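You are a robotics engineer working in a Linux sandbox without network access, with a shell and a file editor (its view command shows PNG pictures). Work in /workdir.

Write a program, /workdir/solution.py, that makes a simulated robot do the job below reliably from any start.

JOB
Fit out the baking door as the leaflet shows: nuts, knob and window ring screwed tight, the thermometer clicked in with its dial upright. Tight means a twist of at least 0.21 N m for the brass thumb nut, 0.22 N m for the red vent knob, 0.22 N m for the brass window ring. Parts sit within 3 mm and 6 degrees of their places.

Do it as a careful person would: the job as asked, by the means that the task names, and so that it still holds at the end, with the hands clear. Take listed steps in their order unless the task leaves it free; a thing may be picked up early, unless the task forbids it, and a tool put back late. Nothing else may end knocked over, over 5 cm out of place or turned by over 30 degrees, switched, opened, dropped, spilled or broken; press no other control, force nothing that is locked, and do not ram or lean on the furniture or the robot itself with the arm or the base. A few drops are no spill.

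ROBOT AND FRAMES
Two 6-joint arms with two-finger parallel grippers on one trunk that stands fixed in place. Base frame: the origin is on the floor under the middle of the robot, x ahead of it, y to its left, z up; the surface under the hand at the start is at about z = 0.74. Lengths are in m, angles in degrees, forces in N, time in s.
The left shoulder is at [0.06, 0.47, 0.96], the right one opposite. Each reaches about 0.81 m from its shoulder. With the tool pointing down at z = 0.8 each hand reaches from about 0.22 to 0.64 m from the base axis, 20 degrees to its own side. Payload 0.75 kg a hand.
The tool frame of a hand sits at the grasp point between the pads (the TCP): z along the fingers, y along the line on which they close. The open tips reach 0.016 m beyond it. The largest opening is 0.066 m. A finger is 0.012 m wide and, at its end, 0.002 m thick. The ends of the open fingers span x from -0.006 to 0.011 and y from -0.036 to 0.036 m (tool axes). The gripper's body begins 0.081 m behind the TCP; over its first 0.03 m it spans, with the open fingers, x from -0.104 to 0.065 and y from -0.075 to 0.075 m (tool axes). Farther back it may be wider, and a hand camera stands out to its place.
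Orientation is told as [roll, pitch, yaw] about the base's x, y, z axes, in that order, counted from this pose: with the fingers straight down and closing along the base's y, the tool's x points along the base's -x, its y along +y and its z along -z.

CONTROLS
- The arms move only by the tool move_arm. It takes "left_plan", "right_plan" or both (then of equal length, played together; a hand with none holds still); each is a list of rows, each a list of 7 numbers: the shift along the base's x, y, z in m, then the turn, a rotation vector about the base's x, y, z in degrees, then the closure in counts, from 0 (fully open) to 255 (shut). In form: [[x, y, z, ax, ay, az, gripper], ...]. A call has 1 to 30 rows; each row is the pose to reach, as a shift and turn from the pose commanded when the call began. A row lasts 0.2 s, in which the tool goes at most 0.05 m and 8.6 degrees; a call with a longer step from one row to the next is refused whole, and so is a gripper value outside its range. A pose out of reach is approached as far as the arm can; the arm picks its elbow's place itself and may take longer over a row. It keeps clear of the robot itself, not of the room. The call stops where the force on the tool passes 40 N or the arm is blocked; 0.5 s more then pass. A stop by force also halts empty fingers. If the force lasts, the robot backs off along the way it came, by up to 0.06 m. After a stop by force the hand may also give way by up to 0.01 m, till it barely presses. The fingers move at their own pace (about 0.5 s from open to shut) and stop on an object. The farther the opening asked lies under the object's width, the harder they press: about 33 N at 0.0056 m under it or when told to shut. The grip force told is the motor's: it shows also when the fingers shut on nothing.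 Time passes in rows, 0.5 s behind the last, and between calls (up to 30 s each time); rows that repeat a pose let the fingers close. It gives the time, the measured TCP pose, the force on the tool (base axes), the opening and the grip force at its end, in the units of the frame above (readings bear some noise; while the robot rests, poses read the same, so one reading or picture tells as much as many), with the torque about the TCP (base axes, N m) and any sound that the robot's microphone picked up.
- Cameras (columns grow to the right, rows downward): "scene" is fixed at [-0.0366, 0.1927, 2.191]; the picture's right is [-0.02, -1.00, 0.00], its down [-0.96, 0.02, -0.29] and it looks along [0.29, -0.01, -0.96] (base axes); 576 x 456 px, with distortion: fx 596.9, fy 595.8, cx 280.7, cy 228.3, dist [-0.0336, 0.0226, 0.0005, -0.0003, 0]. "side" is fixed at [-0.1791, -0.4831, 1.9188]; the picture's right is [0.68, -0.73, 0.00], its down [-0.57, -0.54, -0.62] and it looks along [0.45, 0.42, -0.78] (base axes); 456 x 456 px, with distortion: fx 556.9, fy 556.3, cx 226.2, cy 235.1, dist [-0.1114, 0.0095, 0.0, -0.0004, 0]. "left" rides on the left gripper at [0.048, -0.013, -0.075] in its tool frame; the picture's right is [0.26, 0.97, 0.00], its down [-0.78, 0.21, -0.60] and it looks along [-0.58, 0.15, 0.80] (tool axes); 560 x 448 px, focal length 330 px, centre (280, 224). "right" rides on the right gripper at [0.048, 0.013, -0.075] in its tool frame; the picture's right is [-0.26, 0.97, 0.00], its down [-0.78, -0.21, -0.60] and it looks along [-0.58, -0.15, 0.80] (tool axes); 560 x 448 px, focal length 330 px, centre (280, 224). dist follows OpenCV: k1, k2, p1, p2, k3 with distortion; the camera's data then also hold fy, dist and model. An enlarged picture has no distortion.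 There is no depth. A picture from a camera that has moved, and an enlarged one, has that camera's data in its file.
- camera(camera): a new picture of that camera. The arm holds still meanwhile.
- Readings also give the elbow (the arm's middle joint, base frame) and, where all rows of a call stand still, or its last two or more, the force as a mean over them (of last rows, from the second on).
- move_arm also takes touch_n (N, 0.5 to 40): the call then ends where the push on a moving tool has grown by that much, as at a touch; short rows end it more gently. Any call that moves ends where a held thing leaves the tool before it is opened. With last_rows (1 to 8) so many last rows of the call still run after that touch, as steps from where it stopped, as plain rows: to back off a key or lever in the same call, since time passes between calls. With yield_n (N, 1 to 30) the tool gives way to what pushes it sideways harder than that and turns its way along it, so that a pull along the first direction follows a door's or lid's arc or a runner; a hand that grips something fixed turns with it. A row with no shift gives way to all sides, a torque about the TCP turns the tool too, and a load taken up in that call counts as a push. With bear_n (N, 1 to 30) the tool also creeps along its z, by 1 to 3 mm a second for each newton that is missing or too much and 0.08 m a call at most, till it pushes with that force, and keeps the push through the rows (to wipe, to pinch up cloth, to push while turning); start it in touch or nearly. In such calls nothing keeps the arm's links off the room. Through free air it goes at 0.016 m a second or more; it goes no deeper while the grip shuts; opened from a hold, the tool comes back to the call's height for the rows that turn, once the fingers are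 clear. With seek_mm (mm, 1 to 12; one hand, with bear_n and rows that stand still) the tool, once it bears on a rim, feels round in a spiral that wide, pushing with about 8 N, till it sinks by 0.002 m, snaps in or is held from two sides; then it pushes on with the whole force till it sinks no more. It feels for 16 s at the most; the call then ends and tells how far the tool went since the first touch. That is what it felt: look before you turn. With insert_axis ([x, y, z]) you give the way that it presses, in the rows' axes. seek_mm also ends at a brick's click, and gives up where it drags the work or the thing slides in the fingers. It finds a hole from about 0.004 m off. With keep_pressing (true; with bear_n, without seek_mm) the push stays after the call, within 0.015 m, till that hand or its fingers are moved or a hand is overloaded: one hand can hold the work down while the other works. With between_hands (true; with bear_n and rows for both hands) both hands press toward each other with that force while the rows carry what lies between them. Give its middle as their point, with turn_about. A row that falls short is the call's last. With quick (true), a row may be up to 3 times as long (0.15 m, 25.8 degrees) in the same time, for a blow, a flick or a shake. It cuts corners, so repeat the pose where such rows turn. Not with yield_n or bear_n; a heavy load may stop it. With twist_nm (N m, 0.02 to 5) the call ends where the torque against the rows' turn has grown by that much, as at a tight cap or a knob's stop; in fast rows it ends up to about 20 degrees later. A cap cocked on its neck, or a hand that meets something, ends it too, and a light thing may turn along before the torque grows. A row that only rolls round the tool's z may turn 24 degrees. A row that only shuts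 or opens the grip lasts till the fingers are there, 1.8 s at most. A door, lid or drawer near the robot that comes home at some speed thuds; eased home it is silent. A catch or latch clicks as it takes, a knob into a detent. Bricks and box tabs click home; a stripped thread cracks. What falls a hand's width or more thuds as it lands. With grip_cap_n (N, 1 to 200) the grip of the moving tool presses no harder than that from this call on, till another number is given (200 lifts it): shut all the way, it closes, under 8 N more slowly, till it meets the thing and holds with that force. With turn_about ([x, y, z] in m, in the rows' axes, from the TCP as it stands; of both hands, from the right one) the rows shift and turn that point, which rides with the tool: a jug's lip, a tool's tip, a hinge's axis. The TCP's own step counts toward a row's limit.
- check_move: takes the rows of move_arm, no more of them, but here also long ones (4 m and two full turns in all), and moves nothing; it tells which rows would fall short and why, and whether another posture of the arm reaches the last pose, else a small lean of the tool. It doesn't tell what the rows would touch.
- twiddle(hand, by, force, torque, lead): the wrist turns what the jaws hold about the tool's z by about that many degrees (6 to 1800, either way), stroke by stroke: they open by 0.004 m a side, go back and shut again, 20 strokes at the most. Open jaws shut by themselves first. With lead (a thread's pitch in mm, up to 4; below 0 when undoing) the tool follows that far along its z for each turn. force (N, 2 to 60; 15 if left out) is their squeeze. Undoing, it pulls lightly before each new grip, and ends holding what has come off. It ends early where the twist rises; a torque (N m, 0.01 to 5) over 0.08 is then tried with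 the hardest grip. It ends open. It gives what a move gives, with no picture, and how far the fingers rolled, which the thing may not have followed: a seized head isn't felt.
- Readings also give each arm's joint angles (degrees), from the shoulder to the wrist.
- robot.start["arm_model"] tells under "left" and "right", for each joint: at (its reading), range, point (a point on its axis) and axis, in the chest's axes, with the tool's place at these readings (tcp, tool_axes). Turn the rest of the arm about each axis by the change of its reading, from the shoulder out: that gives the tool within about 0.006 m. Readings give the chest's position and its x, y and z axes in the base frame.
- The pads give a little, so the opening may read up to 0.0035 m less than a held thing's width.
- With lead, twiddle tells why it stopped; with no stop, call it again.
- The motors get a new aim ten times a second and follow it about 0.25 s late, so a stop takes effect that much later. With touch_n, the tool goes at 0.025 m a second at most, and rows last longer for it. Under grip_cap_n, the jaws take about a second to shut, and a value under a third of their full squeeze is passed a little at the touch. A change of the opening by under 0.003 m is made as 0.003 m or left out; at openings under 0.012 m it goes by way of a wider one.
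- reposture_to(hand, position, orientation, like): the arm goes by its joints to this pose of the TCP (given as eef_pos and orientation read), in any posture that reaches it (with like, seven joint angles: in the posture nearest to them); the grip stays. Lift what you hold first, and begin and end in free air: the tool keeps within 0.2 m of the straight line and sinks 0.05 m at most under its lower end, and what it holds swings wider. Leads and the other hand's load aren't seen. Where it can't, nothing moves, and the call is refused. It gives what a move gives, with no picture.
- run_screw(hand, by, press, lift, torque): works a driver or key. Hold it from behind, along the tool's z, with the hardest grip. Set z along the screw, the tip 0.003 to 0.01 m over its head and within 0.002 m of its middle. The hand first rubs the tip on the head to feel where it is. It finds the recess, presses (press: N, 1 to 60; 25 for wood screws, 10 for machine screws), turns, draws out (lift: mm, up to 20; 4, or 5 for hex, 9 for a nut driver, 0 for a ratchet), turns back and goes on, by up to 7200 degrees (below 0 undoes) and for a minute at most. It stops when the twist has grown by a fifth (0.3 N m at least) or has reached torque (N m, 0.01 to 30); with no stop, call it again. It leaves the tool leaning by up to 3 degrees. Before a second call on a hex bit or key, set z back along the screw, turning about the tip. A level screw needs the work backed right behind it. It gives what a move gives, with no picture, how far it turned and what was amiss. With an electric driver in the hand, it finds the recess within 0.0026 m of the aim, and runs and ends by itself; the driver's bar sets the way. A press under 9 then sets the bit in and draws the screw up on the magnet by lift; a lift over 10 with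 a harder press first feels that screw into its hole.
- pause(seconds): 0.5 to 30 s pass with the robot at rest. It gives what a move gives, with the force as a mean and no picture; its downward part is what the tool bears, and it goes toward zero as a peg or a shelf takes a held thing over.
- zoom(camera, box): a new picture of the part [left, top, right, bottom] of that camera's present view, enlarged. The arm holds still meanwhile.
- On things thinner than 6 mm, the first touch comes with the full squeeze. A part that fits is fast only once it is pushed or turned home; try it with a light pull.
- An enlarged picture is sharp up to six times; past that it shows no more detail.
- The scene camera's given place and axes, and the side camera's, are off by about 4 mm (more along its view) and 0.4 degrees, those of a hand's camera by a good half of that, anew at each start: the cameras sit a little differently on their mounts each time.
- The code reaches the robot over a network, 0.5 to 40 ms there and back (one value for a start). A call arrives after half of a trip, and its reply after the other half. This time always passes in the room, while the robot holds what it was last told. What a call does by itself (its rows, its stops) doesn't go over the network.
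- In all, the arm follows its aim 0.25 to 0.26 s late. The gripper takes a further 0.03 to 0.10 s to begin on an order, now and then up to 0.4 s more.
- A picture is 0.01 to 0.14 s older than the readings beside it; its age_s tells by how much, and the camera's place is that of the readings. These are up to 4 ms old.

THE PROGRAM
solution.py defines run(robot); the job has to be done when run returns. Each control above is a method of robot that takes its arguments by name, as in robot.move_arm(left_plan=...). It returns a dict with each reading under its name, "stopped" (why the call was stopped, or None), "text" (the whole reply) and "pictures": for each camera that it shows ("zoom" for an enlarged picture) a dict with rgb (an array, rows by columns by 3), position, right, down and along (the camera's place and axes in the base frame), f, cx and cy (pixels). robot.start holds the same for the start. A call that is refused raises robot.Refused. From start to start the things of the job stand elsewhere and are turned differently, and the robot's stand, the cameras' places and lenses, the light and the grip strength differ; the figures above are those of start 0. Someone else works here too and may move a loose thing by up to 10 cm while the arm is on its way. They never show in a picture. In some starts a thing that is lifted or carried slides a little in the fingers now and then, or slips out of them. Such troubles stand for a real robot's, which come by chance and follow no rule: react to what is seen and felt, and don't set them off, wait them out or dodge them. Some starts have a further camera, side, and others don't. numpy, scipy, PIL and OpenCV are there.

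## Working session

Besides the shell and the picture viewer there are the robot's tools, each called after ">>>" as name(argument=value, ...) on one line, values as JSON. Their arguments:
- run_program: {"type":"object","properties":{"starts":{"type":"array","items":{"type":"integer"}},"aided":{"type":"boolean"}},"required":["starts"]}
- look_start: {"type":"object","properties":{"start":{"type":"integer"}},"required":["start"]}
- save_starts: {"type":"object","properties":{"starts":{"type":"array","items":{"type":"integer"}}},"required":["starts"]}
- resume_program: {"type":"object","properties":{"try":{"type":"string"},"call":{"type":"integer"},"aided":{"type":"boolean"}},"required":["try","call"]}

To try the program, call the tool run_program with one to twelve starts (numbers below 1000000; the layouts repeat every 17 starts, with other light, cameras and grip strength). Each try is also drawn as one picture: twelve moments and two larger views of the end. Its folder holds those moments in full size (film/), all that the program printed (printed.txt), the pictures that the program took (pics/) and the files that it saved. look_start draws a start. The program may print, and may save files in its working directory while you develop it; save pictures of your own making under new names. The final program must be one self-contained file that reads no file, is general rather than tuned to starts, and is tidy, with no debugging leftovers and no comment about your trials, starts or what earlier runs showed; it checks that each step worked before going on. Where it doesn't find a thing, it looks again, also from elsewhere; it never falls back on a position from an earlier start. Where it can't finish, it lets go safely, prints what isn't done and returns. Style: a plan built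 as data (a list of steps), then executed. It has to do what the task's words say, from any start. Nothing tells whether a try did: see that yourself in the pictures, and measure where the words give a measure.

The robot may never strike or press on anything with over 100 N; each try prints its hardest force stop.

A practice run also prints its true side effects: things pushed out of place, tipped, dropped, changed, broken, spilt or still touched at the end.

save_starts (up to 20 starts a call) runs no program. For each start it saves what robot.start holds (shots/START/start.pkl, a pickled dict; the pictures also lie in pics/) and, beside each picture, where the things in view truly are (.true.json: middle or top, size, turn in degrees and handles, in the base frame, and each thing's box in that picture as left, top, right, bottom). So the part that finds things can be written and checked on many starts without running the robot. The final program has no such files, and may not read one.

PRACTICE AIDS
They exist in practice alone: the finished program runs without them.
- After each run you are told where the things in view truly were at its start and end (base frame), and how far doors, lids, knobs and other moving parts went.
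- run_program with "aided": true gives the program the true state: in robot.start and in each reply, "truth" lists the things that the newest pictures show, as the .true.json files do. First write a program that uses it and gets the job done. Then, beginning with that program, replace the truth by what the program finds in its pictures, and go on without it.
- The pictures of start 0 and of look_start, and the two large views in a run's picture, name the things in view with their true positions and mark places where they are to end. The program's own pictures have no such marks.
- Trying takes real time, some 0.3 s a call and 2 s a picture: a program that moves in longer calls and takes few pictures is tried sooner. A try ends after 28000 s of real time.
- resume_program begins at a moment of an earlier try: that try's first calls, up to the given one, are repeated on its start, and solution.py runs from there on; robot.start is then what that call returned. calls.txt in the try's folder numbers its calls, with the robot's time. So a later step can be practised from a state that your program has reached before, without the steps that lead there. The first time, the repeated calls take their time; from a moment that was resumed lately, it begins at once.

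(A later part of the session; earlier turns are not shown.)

```bash
cd /workdir; ls; wc -l src/*.py dev/*.py
```

```text
dev
pics
runs
shots
solution.py
src
start0
  119 src/00_head.py
   63 src/10_chain.py
  256 src/20_view.py
  146 src/30_shapes.py
   44 src/35_kinds.py
  226 src/40_arm.py
   94 src/60_room.py
  143 src/70_hands.py
   11 dev/a1.py
   45 dev/a2.py
   45 dev/a3.py
   11 dev/a4.py
   26 dev/a5.py
   31 dev/a6.py
   15 dev/a7.py
   56 dev/a8.py
   37 dev/b1.py
   37 dev/b2.py
   44 dev/base0.py
    7 dev/build.py
   50 dev/e1.py
   25 dev/e2.py
   21 dev/fake.py
   45 dev/hooks.py
    7 dev/lib.py
    9 dev/mont.py
   15 dev/show.py
 1628 total
```

```bash
cd /workdir; cat src/00_head.py src/10_chain.py src/20_view.py
```

```text
"""Fit out the baking door as its leaflet shows.

Places are kept in the base frame as it is pinned to the door: the fixed camera finds the door and
the loose parts, each arm is then calibrated against the door through its hand camera, and every
grasp and every fit is aimed and checked by matching the parts' outlines to that camera's pictures.
Lengths are in metres, angles in degrees.
"""
from dataclasses import dataclass

import cv2
import numpy as np
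from scipy.optimize import least_squares
from scipy.spatial.transform import Rotation

MM = 0.001
UP = np.array([0.0, 0.0, 1.0])


class Trouble(Exception):
    """A step did not come out as it should; it may be tried again."""


# ---------------------------------------------------------------------------------- geometry

def rot_x(angle):
    c, s = np.cos(np.radians(angle)), np.sin(np.radians(angle))
    return np.array([[1, 0, 0], [0, c, -s], [0, s, c]])


def rot_y(angle):
    c, s = np.cos(np.radians(angle)), np.sin(np.radians(angle))
    return np.array([[c, 0, s], [0, 1, 0], [-s, 0, c]])


def rot_z(angle):
    c, s = np.cos(np.radians(angle)), np.sin(np.radians(angle))
    return np.array([[c, -s, 0], [s, c, 0], [0, 0, 1]])


def rot_vec(vector):
    return cv2.Rodrigues(np.radians(np.asarray(vector, float)))[0]


def turn_of(matrix):
    return Rotation.from_matrix(matrix).as_rotvec(degrees=True)


def norm(vector):
    return float(np.linalg.norm(vector))


def unit(vector):
    return np.asarray(vector, float) / norm(vector)


def wrap(angle, period=360):
    return (angle + period / 2) % period - period / 2


def heading(vector):
    return float(np.degrees(np.arctan2(vector[1], vector[0])))


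def angle_between(a, b):
    return float(np.degrees(np.arccos(np.clip(unit(a) @ unit(b), -1, 1))))


class Pose:
    """A place p and axes R (as columns)."""

    def __init__(self, p=(0, 0, 0), R=None):
        self.p = np.array(p, float)
        self.R = np.eye(3) if R is None else np.array(R, float)

    def __matmul__(self, other):
        return Pose(self.p + self.R @ other.p, self.R @ other.R)

    def inverse(self):
        return Pose(-self.R.T @ self.p, self.R.T)

    def apply(self, points):
        return np.asarray(points, float) @ self.R.T + self.p

    def local(self, points):
        return (np.asarray(points, float) - self.p) @ self.R

    def shifted(self, shift):
        return Pose(self.p + shift, self.R)

    def raised(self, height):
        return Pose(self.p + height * UP, self.R)

    def nudged(self, x):
        """Shifted by x[:3] (mm) and turned about its own place by x[3:6], in the outer axes."""
        return Pose(self.p + MM * np.asarray(x[:3]), rot_vec(x[3:6]) @ self.R)

    def turned_about(self, point, turn):
        return Pose(point + turn @ (self.p - point), turn @ self.R)

    def offset_from(self, other):
        """The x for which other.nudged(x) is this pose."""
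        return np.r_[(self.p - other.p) / MM, turn_of(self.R @ other.R.T)]

    @property
    def yaw(self):
        return heading(self.R[:, 0])

    @property
    def tilt(self):
        return angle_between(self.R[:, 2], UP)


FINGERS_DOWN = np.diag([-1.0, 1.0, -1.0])


def tool_axes(yaw, lean=0):
    """The hand faces yaw; with lean its fingers point forward as well as down."""
    return rot_z(yaw) @ rot_y(-lean) @ FINGERS_DOWN



# ---------------------------------------------------------------------------------- the arms' geometry

JOINT_LOW = np.array([-150, -70, 28, -150, 16, -168])
JOINT_HIGH = np.array([150, 66, 162, 150, 118, 168])


class Chain:
    """An arm's kinematics, as read or, with errors, as it truly stands.

    The errors are: six joint offsets, the base's shift and tilt, two link lengths (mm) and the
    sag of shoulder, elbow and wrist.
    """
    SIGMA = np.array([2, 2, 2, 4, 4, 4, 8, 8, 8, 0.5, 0.5, 1.5, 1.5, 0.5, 0.5, 0.5])
    HAND = 0.1997

    def __init__(self, shoulder, errors=np.zeros(len(SIGMA))):
        self.shoulder, self.offsets, self.sags = shoulder, errors[:6], errors[13:16]
        self.base = Pose(shoulder).nudged(np.r_[errors[6:11], 0])
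        self.upper = np.array([0.06, 0, 0.3 + errors[11] * MM])
        self.fore = 0.3 + errors[12] * MM

    def slack(self, q):
        """True minus read joint angles."""
        upper, fore, pitch, roll = np.radians([q[1] + 11.3, q[1] + q[2], q[4], q[3]])
        hand = np.sin(pitch) * np.cos(fore) + np.cos(pitch) * np.cos(roll) * np.sin(fore)
        shoulder, elbow, wrist = self.sags * [1.2 * np.sin(upper) + 0.7 * np.sin(fore) - 1.4, np.sin(fore) - 0.8, hand]
        return self.offsets + [0, shoulder, elbow, 0, wrist, 0]

    def links(self, q):
        """The elbow, the wrist and the tool's pose at these joint readings."""
        q = q + self.slack(q)
        R = self.base.R @ rot_z(q[0]) @ rot_y(q[1])
        elbow = self.base.p + R @ self.upper
        R = R @ rot_y(q[2])
        wrist = elbow + self.fore * R[:, 2]
        R = R @ rot_z(q[3]) @ rot_y(q[4]) @ rot_z(q[5])
        return elbow, wrist, Pose(wrist + self.HAND * R[:, 2], R)

    def tool(self, q):
        return self.links(q)[2]

    def joints(self, tool):
        """The joint readings at which the tool has this pose, or None beyond the arm's length."""
        wrist = self.base.local(tool.p - self.HAND * tool.R[:, 2])
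        upper, crank = norm(self.upper), np.arctan2(self.upper[0], self.upper[2])
        cosine = (wrist @ wrist - upper ** 2 - self.fore ** 2) / (2 * upper * self.fore)
        if abs(cosine) > 1:
            return None
        bend = np.arccos(cosine)
        pitch = (np.arctan2(norm(wrist[:2]), wrist[2])
                 - np.arctan2(self.fore * np.sin(bend), upper + self.fore * cosine))
        q = np.array([heading(wrist), np.degrees(pitch - crank), np.degrees(bend + crank), 0, 0, 0])
        M = (self.base.R @ rot_z(q[0]) @ rot_y(q[1] + q[2])).T @ tool.R
        q[3:] = np.degrees([np.arctan2(M[1, 2], M[0, 2]), np.arccos(np.clip(M[2, 2], -1, 1)),
                            np.arctan2(M[2, 1], -M[2, 0])])
        return wrap(q - self.slack(q - self.offsets))

    def leeway(self, tool):
        """By how many degrees the nearest joint stays off its limit; below 0 if out of reach."""
        q = self.joints(tool)
        return -99.0 if q is None else float(min((q - JOINT_LOW).min(), (JOINT_HIGH - q).min()))

# ---------------------------------------------------------------------------------- pictures

class View:
    """A picture as a pinhole camera sees it, with that camera's pose."""

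    def __init__(self, picture, pose=None):
        rgb = np.ascontiguousarray(picture["rgb"])
        self.f = float(picture["f"])
        self.centre = np.array([picture["cx"], picture["cy"]], float)
        if picture.get("dist") is not None:
            cx, cy = self.centre
            lens = np.array([[self.f, 0, cx], [0, picture.get("fy", self.f), cy], [0, 0, 1]])
            plain = np.array([[self.f, 0, cx], [0, self.f, cy], [0, 0, 1]])
            rgb = cv2.undistort(rgb, lens, np.array(picture["dist"], float), None, plain)
        self.centre -= 0.5
        self.rgb = rgb
        self.smooth = cv2.GaussianBlur(rgb.astype(np.float32), (0, 0), 0.7)
        self.size = np.array(rgb.shape[1::-1])
        axes = np.column_stack([picture["right"], picture["down"], picture["along"]])
        self.told = Pose(picture["position"], Rotation.from_matrix(axes).as_matrix())
        self.pose = pose or self.told
        self.free = np.ones(rgb.shape[:2], np.uint8)

    def pixels(self, local):
        return self.centre + self.f * local[..., :2] / np.maximum(local[..., 2:], 1e-3)

    def project(self, points):
        return self.pixels(self.pose.local(points))

    def ray(self, pixel):
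        return self.pose.R @ unit(np.r_[(np.asarray(pixel) - self.centre) / self.f, 1])

    def on_level(self, pixel, height):
        ray = self.ray(pixel)
        return self.pose.p + ray * (height - self.pose.p[2]) / ray[2]

    def cover(self, points, margin=0):
        """Mark what lies behind the convex body with these corners as hidden."""
        hull = cv2.convexHull(np.clip(self.project(points), -9000, 9000).astype(np.int32))
        cv2.fillConvexPoly(self.free, hull, 0)
        if margin:
            cv2.polylines(self.free, [hull], True, 0, 2 * int(margin))

    def shows(self, pixels, border=3):
        inside = ((pixels >= border) & (pixels < self.size - 1 - border)).all(-1)
        at = np.clip(np.round(pixels), 0, self.size - 1).astype(int)
        return inside & (self.free[at[..., 1], at[..., 0]] > 0)

    def colours(self, pixels):
        grid = np.asarray(pixels, np.float32).reshape(-1, pixels.shape[-2], 2)
        found = cv2.remap(self.smooth, grid, None, cv2.INTER_LINEAR, borderMode=cv2.BORDER_REPLICATE)
        return found.reshape(*pixels.shape[:-1], 3)

    def edges(self, pixels, normals, reach, signs):
        """How far along each normal the likeliest edge lies, and its contrast.

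        A sign of 1 asks for an edge that is brighter against the normal, -1 for the opposite.
        """
        step = 0.5 if reach <= 8 else 1.0
        lag = int(round(1 / step))
        along = np.arange(-reach - 2, reach + 2.01, step)
        line = pixels[:, None] + along[:, None] * normals[:, None]
        side = 1.5 * np.c_[-normals[:, 1], normals[:, 0]][:, None]
        profile = (self.colours(line - side) + self.colours(line) + self.colours(line + side)) / 3
        change = profile[:, :-2 * lag] - profile[:, 2 * lag:]
        along = along[lag:-lag]
        contrast = np.linalg.norm(change, axis=2)
        contrast[change.sum(2) * signs[:, None] < 0] = 0
        inner = contrast[:, 1:-1]
        peak = (inner >= contrast[:, :-2]) & (inner > contrast[:, 2:]) & self.shows(line[:, lag + 1:-lag - 1], 1)
        merit = peak * np.sqrt(inner) * np.exp(-0.5 * (along[1:-1] / (0.8 * reach)) ** 2)
        best = merit.argmax(1) + 1
        rows = np.arange(len(pixels))
        a, b, c = (contrast[rows, best + k] for k in (-1, 0, 1))
        offset = along[best] + step * np.clip(0.5 * (a - c) / np.minimum(a - 2 * b + c, -1e-6), -0.5, 0.5)
        return offset, np.where(merit.max(1) > 0, b, 0)


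class Outline:
    """Points on a thing's visible edges: place, direction, brighter side and weight.

    Seen in a picture, sign 1 means brighter on the left of the direction.
    """

    def __init__(self, rows=None):
        self.rows = np.zeros((0, 8)) if rows is None else rows

    @classmethod
    def of(cls, points, tangents, sign=0, weight=1.0):
        points = np.atleast_2d(points)
        ones = np.ones(len(points))
        return cls(np.c_[points, np.broadcast_to(tangents, points.shape), sign * ones, weight * ones])

    @classmethod
    def circle(cls, centre, radius, count, sign=0, weight=1.0):
        """A level circle; seen from above, sign 1 means brighter inside."""
        angles = np.arange(count) * 2 * np.pi / count
        c, s = np.cos(angles), np.sin(angles)
        return cls.of(np.asarray(centre) + radius * np.c_[c, s, 0 * c], np.c_[-s, c, 0 * c], sign, weight)

    @classmethod
    def line(cls, a, b, count, sign=0, weight=1.0):
        a, b = np.asarray(a, float), np.asarray(b, float)
        return cls.of(a + (b - a) * ((np.arange(count) + 0.5) / count)[:, None], unit(b - a), sign, weight)

    @classmethod
    def sides(cls, eye, centre, radius, low, high, count, sign=0, weight=1.0):
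        """The two silhouette lines of an upright cylinder; sign 1 means a brighter cylinder."""
        toward = np.asarray(eye[:2]) - centre[:2]
        if norm(toward) < 1.2 * radius:
            return cls()
        spread = np.degrees(np.arccos(radius / norm(toward)))
        left, right = (np.r_[centre[:2], 0] + radius * rot_z(heading(toward) + s * spread)[:, 0] for s in (-1, 1))
        return (cls.line(right + low * UP, right + high * UP, count, sign, weight)
                + cls.line(left + high * UP, left + low * UP, count, sign, weight))

    def __add__(self, other):
        return Outline(np.vstack([self.rows, other.rows]))

    def __len__(self):
        return len(self.rows)

    def only(self, mask):
        return Outline(self.rows[mask])

    @property
    def points(self):
        return self.rows[:, :3]


class Match:
    """An outline fitted to a picture.

    place(x) gives the pose of the outline's frame as the camera sees it; sigma is how far each
    x may plausibly stray from 0.
    """

    def __init__(self, view, outline, place, sigma, reaches, start=None, faint=7.0):
        self.view, self.place = view, place
        sigma = np.asarray(sigma, float)
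        self.x = np.zeros(len(sigma)) if start is None else np.array(start, float)
        self.information = np.zeros((len(sigma), len(sigma)))
        self.count, self.share, self.scatter = 0, 0.0, 9.0
        for reach in reaches:
            rows = outline.rows[view.shows(self.pixels(outline.points, self.x))]
            if len(rows) < 6:
                return
            points = rows[:, :3]
            pixels = self.pixels(points, self.x)
            ahead = self.pixels(points + 1e-4 * rows[:, 3:6], self.x) - pixels
            normals = np.c_[-ahead[:, 1], ahead[:, 0]] / (np.linalg.norm(ahead, axis=1, keepdims=True) + 1e-12)
            offset, contrast = view.edges(pixels, normals, reach, rows[:, 6])
            seen = (pixels * normals).sum(1) + offset
            trust = rows[:, 7] * np.clip(contrast / (3 * faint), 0, 1) * (contrast > faint)
            slopes = np.column_stack([
                ((self.pixels(points, self.x + 0.01 * e) - pixels) * normals).sum(1) / 0.01
                for e in np.eye(len(sigma))])
            for scale in np.maximum(reach * np.array([1.0, 0.5, 0.3, 0.2]), 0.5):
                miss = seen - (self.pixels(points, self.x) * normals).sum(1)
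                weight = trust / (1 + (miss / scale) ** 2) ** 2
                self.information = slopes.T @ (weight[:, None] * slopes)
                self.x += np.linalg.solve(self.information + np.diag(sigma ** -2.0),
                                          slopes.T @ (weight * miss) - self.x / sigma ** 2)
            miss = np.abs(seen - (self.pixels(points, self.x) * normals).sum(1))
            self.good = (trust > 0) & (miss < max(1.2, 0.3 * reach))
            self.rows, self.miss = rows, miss
            self.count = int(self.good.sum())
            self.share = float(rows[self.good, 7].sum() / rows[:, 7].sum())
            self.scatter = float(np.sqrt(np.mean(miss[self.good] ** 2))) if self.count else 9.0

    def pixels(self, points, x):
        return self.view.pixels(self.place(x).apply(points))

    def covariance(self, mm, degrees):
        """How unsure a fitted pose is, given this much doubt beyond what the picture leaves."""
        return np.linalg.inv(self.information / 2 + 1e-3 * np.eye(6)) + np.diag([mm ** 2] * 3 + [degrees ** 2] * 3)


def turned_onto_spots(view, points):
    """The camera's pose, turned so that these points fall on small bright spots in a dark field."""
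    grey = cv2.GaussianBlur(view.rgb.min(2).astype(np.float32), (0, 0), 1)
    bright = (grey > 1.4 * cv2.morphologyEx(grey, cv2.MORPH_OPEN, np.ones((21, 21))) + 16).astype(np.uint8)
    green = view.smooth[..., 1] > 1.12 * view.smooth[..., 0] + 2
    _, _, stats, centres = cv2.connectedComponentsWithStats(bright * view.free)
    empty = np.ones(grey.shape, np.uint8)
    for (x, y, w, h, area), (u, v) in zip(stats[1:], centres[1:]):
        around = np.s_[max(y - 3, 0):y + h + 3, max(x - 3, 0):x + w + 3]
        if 6 < area < 330 and max(w, h) < 2.2 * min(w, h) and green[around].mean() < 0.3:
            empty[int(v + 0.5), int(u + 0.5)] = 0
    nearness = np.exp(-0.5 * (cv2.distanceTransform(empty, cv2.DIST_L2, 3) / 7) ** 2)
    turns = np.mgrid[-11:11.1:0.8, -11:11.1:0.8, -9:9.1:1.5].reshape(3, -1).T
    axes = view.pose.R @ Rotation.from_rotvec(turns, degrees=True).as_matrix()
    pixels = view.pixels((points - view.pose.p) @ axes)
    at = np.clip(np.round(pixels), 0, view.size - 1).astype(int)
    return Pose(view.pose.p, axes[(nearness[at[..., 1], at[..., 0]] * view.shows(pixels)).sum(1).argmax()])



def grid(reach, step, axes):
    """Shifts up to a reach along each of these axes, within a ball."""
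    line = np.arange(-int(reach / step), int(reach / step) + 1) * step
    shifts = np.stack(np.meshgrid(*[line] * len(axes)), -1).reshape(-1, len(axes))
    return shifts[np.linalg.norm(shifts, axis=1) <= reach + 1e-9] @ np.array(axes, float)


class Search:
    """Scores outlines against a picture's edges, forgiving misses of about blur pixels."""

    def __init__(self, view, blur):
        self.view, self.scale = view, min(1.0, 1.2 / blur)
        small = cv2.resize(view.smooth, None, fx=self.scale, fy=self.scale, interpolation=cv2.INTER_AREA)
        small = np.log(small + 25)
        gx, gy = (cv2.Sobel(small, -1, dx, 1 - dx, scale=1 / 8) for dx in (1, 0))
        strength = np.hypot(np.linalg.norm(gx, axis=2), np.linalg.norm(gy, axis=2)) + 1e-6
        self.maps = []
        for angle in np.radians(np.arange(0, 180, 15)):
            across = np.linalg.norm(gx * np.cos(angle) + gy * np.sin(angle), axis=2) / strength
            self.maps.append(cv2.GaussianBlur(across ** 8 * strength ** 2 / (strength ** 2 + 0.04 ** 2), (0, 0), 0.6))
        self.maps = np.array(self.maps)

    def scores(self, shape, pose, shifts):
        outline = shape.outline(pose.local(self.view.pose.p))
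        points = pose.apply(outline.points)
        ahead = self.view.project(pose.apply(outline.points + 1e-4 * outline.rows[:, 3:6])) - self.view.project(points)
        bins = np.round(np.degrees(np.arctan2(ahead[:, 0], -ahead[:, 1])) / 15).astype(int) % 12
        pixels = self.view.project(points + shifts[:, None])
        shown = self.view.shows(pixels)
        at = np.clip((pixels + 0.5) * self.scale, 0, np.array(self.maps.shape[:0:-1]) - 1).astype(int)
        found = (self.maps[bins, at[..., 1], at[..., 0]] * shown).sum(1)
        return found / np.maximum(shown.sum(1), 0.5 * len(points))


def refine(view, shape, pose, sigma, slack, frame=np.eye(3)):
    """Fit a shape that is within slack (m) of this pose; sigma is in the axes of frame, about the shape's middle."""
    pivot = Pose(pose.apply(shape.height / 2 * UP), frame)
    inner, seen_from = pivot.inverse() @ pose, view.pose.inverse() @ pivot
    reach = max(slack * view.f / seen_from.p[2], 2.5)
    x = np.zeros(6)
    for reaches in ((reach, 0.7 * reach), (max(0.45 * reach, 2.5), max(0.3 * reach, 2), 2)):
        outline = shape.outline((pivot @ Pose().nudged(x) @ inner).local(view.pose.p))
        match = Match(view, outline, lambda x: seen_from @ Pose().nudged(x) @ inner, sigma, reaches, x, faint=4)
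        x = match.x
    return pivot @ Pose().nudged(x) @ inner, match


def locate(view, shape, guesses, shifts, step, sigma, frame=np.eye(3), tries=3):
    """The pose among the shifted guesses at which the shape fits the picture best, and that fit."""
    search = Search(view, step * view.f / view.pose.local(guesses[0].p)[2])
    found = []
    for guess in guesses:
        scores = search.scores(shape, guess, shifts)
        found.append((scores.max(), guess.shifted(shifts[scores.argmax()])))
    found.sort(key=lambda item: -item[0])
    fits = [refine(view, shape, pose, sigma, 1.2 * step, frame) for _, pose in found[:tries]]
    return max(fits, key=lambda fit: fit[1].share * min(fit[1].count, 40))
```

```bash
cd /workdir; cat src/30_shapes.py src/35_kinds.py
```

```text
# ---------------------------------------------------------------------------------- the things' shapes

TABLE = 0.740


def ring_of(radius, height, count=16):
    angles = np.arange(count) * 2 * np.pi / count
    return np.c_[radius * np.cos(angles), radius * np.sin(angles), np.full(count, height)]


def rectangle(x0, x1, y0, y1, z):
    return np.array([(x, y, z) for x, y in ((x0, y0), (x1, y0), (x1, y1), (x0, y1))], float) * MM


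class Shape:
    """A solid that stands on its own z = 0; hulls are convex bodies that together make it up."""

    def visible(self, outline, eye):
        """The part of the outline that the solid itself does not hide from the eye."""
        toward = eye - outline.points
        toward /= np.linalg.norm(toward, axis=1, keepdims=True)
        steps = MM * np.geomspace(0.8, 70, 20)
        return outline.only(~self.contains(outline.points[:, None] + steps[:, None] * toward[:, None]).any(1))


class Turned(Shape):
    """A round part, given by its profile (radius, height in mm) from under it round to its top."""

    def __init__(self, profile, holes=()):
        self.profile = np.array(profile, float) * MM
        self.holes = [np.array(hole) * MM for hole in holes]
        self.radius, self.height = self.profile.max(0)
        self.section = np.zeros((360, 240), np.uint8)
        cv2.fillPoly(self.section, [np.round(self.profile / MM * 5 + [0, 5]).astype(np.int32)], 1)
        self.section = cv2.erode(self.section, np.ones((3, 3), np.uint8))
        self.walls = [(a, b) for a, b in zip(self.profile, self.profile[1:]) if b[1] > a[1]]
        self.hulls = [np.vstack([ring_of(*a), ring_of(*b)]) for a, b in self.walls]

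    def contains(self, points):
        column = np.minimum(np.hypot(points[..., 0], points[..., 1]) / MM * 5 + 0.5, 239).astype(int)
        return self.section[np.clip(points[..., 2] / MM * 5 + 5.5, 0, 359).astype(int), column] > 0

    def outline(self, eye):
        outline = Outline()
        for radius, height in self.profile[self.profile[:, 0] > MM]:
            outline += Outline.circle(height * UP, radius, int(14 + 1.6 * radius / MM))
        for x, y, z, radius in self.holes:
            outline += Outline.circle([x, y, z], radius, 20)
        for (r0, z0), (r1, z1) in self.walls:
            cosine = (r0 + (r1 - r0) * (eye[2] - z0) / (z1 - z0)) / max(norm(eye[:2]), 1e-6)
            if z1 - z0 > 3 * MM and abs(cosine) < 0.95:
                for side in (-1, 1):
                    out = rot_z(heading(eye) + side * np.degrees(np.arccos(cosine)))[:, 0]
                    outline += Outline.line(r0 * out + z0 * UP, r1 * out + z1 * UP, int(2 + 0.4 * (z1 - z0) / MM))
        return self.visible(outline, eye)


class Block(Shape):
    """A box of this size (mm), long along its x, with upright holes (x, radius) through it."""

    def __init__(self, size, holes=()):
        self.size = np.array(size) * MM
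        self.holes = [np.array(hole) * MM for hole in holes]
        self.radius, self.height = norm(self.size[:2]) / 2, self.size[2]
        x, y, z = size[0] / 2, size[1] / 2, size[2]
        self.hulls = [np.vstack([rectangle(-x, x, -y, y, 0), rectangle(-x, x, -y, y, z)])]

    def contains(self, points):
        return (np.abs(points - self.height / 2 * UP) < self.size / 2 - 0.2 * MM).all(-1)

    def outline(self, eye):
        corners, outline = self.hulls[0], Outline()
        for k in range(4):
            for a, b in ((k, (k + 1) % 4), (k + 4, (k + 1) % 4 + 4), (k, k + 4)):
                length = norm(corners[a] - corners[b]) / MM
                outline += Outline.line(corners[a], corners[b], int(2 * np.sqrt(length)))
        for x, radius in self.holes:
            for z in (0, self.height):
                outline += Outline.circle([x, 0, z], radius, 16)
        return self.visible(outline, eye)


class Door:
    """The door, in its own frame: origin under its middle on the table, x toward the arch."""
    TOP = 30 * MM
    WINDOW = np.array([80, -65, 42]) * MM
    SOCKET = np.array([80, 65, 34]) * MM
    STUDS = np.array([[-15, 75, 30], [-15, -75, 30]]) * MM
    VENT = np.array([-100, 0, 30]) * MM
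    NECK_TOP, STUD_TOP, VENT_TOP = 45.8 * MM, 101 * MM, 77 * MM
    ARCH = np.radians(np.arange(0, 181, 18))
    RIVETS = MM * np.array([(x, side * y, 30.5) for x, y in ((-146, 90), (-146, 171), (-70, 171)) for side in (1, -1)]
                           + [(5 + 141 * np.sin(a), 171 * np.cos(a), 30.5) for a in ARCH])

    def __init__(self):
        angles = np.radians(np.arange(0, 181, 4.5))
        arch = np.c_[4.5 + 155.4 * np.sin(angles), -185 * np.cos(angles), np.full(len(angles), 30)]
        self.rim = MM * np.vstack([arch, [(-160, 185, 30), (-160, -185, 30)]])
        self.outline = Outline()
        for a, b in zip(self.rim, np.roll(self.rim, -1, 0)):
            self.outline += Outline.line(a, b, int(1 + norm(b - a) / 0.015))
        for rivet in self.RIVETS:
            self.outline += Outline.circle(rivet, 3.45 * MM, 10, 1, 0.6)
        for angle in range(0, 360, 90):
            self.outline += Outline.circle(self.VENT + rot_z(angle) @ [28 * MM, 0, 0.3 * MM], 9.2 * MM, 14, -1)
        self.outline += Outline.circle(self.WINDOW + 3.6 * MM * UP, 23.05 * MM, 32, 1)
        self.outline += Outline.circle(self.WINDOW, 14.2 * MM, 20, -1)
        self.outline += Outline.circle(self.SOCKET + 0.2 * MM * UP, 15.1 * MM, 28, 1)
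        self.posts = [(*stud[:2], 4 * MM, self.STUD_TOP) for stud in self.STUDS]
        self.posts += [(*self.VENT[:2], 4 * MM, self.VENT_TOP)]
        for x, y, _, top in self.posts:
            self.outline += Outline.circle([x, y, top - 0.3 * MM], 2.95 * MM, 10)
        self.posts += [(*self.WINDOW[:2], 23 * MM, self.NECK_TOP), (*self.SOCKET[:2], 15 * MM, self.SOCKET[2])]


DOOR = Door()


class Hand:
    """The gripper in its tool frame."""
    FINGER = np.vstack([rectangle(-2, 8.3, -0.3, 2.7, 16.6), rectangle(-30, 24, 7.7, 36, -62)])
    CARRIAGE = np.vstack([rectangle(-31, 32, 8, 40, -50), rectangle(-31, 32, 8, 40, -81)])
    BODY = [np.vstack([rectangle(*span, near), rectangle(*span, far)]) for span, near, far in (
        ((-38, 38, -75, 75), -81, -115), ((-104, -38, -24, 24), -81, -125),
        ((30, 66, -30, 30), -69, -115), ((-45, 45, -40, 40), -115, -235))]
    EDGES = (((-1.63, -0.2, 16.57), (-18.47, 4.49, -30), 14), ((8.02, -0.2, 16.5), (-1.63, -0.2, 16.57), 5),
             ((14.42, 15.91, -15), (8.02, 2.51, 16.5), 14))

    @staticmethod
    def both(points, width):
        """The points of one finger, for the two fingers at this opening."""
        return [(points + [0, width / 2, 0]) * [1, side, 1] for side in (-1, 1)]

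    @classmethod
    def jaws(cls, width):
        return cls.both(cls.FINGER, width) + cls.both(cls.CARRIAGE, width)

    @classmethod
    def outline(cls, width):
        outline = Outline()
        for a, b, count in cls.EDGES:
            for start, end in cls.both(np.array([a, b]) * MM, width):
                outline += Outline.line(start + 0.12 * (end - start), end - 0.12 * (end - start), count)
        return outline


@dataclass(eq=False)
class Kind:
    """A sort of part: where it is pinched (mm over its foot), how wide it is there, and the turn
    about its axis after which it is the same again (0 if any turn will do)."""
    name: str
    shape: Shape
    colour: str
    pinch: float
    width: float
    period: float = 0
    count: int = 1


VENT_HOLES = [(x, y, 4, 9.2) for x, y in ((28, 0), (0, 28), (-28, 0), (0, -28))]
GLASS = Kind("sight glass", Turned([(0, 0), (19, 0), (19, 13), (0, 13)]), "teal", 9, 38)
BUSH = Kind("bush", Turned([(3.5, 0), (7.5, 0), (7.5, 16), (14, 16), (14, 28), (5.2, 28), (3.5, 26)]), "white", 21.5, 28)
RING = Kind("window ring", Turned([(23.5, 0), (27.6, 0), (27.6, 22.6), (26.2, 24), (14.5, 24), (14.5, 21), (23.5, 21)]),
            "brass", 12, 56)
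THERMOMETER = Kind("thermometer", Turned([(0, 0), (3, 3), (3, 43), (7, 43), (7, 49), (25.5, 49), (27, 50.5), (27, 65), (0, 65)]),
                   "white", 57, 54)
SPACER = Kind("spacer", Turned([(4.5, 1.5), (5.8, 0), (12, 0), (12, 36), (5.8, 36), (4.5, 34.5)]), "white", 24, 24, count=2)
BAR = Kind("handle bar", Block((210, 30, 22), [(-75, 4.5), (75, 4.5)]), "wood", 10, 30, period=180)
NUT = Kind("thumb nut", Turned([(4.3, 0), (7, 0), (7, 4), (14.6, 4), (14.6, 14.8), (13.4, 16), (4.3, 16)]), "brass", 9, 30, count=2)
DISC = Kind("vent disc", Turned([(4.5, 0), (44, 0), (44, 4), (13, 4), (13, 18), (4.5, 18)], VENT_HOLES), "white", 10, 26, period=90)
COLLAR = Kind("collar", Turned([(4.5, 1.2), (5.7, 0), (9.5, 0), (9.5, 16), (5.7, 16), (4.5, 14.8)]), "brass", 7.5, 19)
KNOB = Kind("vent knob", Turned([(4.3, 0), (7, 0), (7, 4.5), (17.6, 4.5), (17.6, 18.5), (15, 21), (0, 21)]), "red", 10, 36)
KINDS = (GLASS, BUSH, RING, THERMOMETER, SPACER, BAR, NUT, DISC, COLLAR, KNOB)


@dataclass(eq=False)
class Part:
    kind: Kind
    pose: Pose
    fitted: bool = False

    @property
    def hulls(self):
        return [self.pose.apply(hull) for hull in self.kind.shape.hulls]

    @property
    def middle(self):
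        return self.pose.apply(self.kind.pinch * MM * UP)
```

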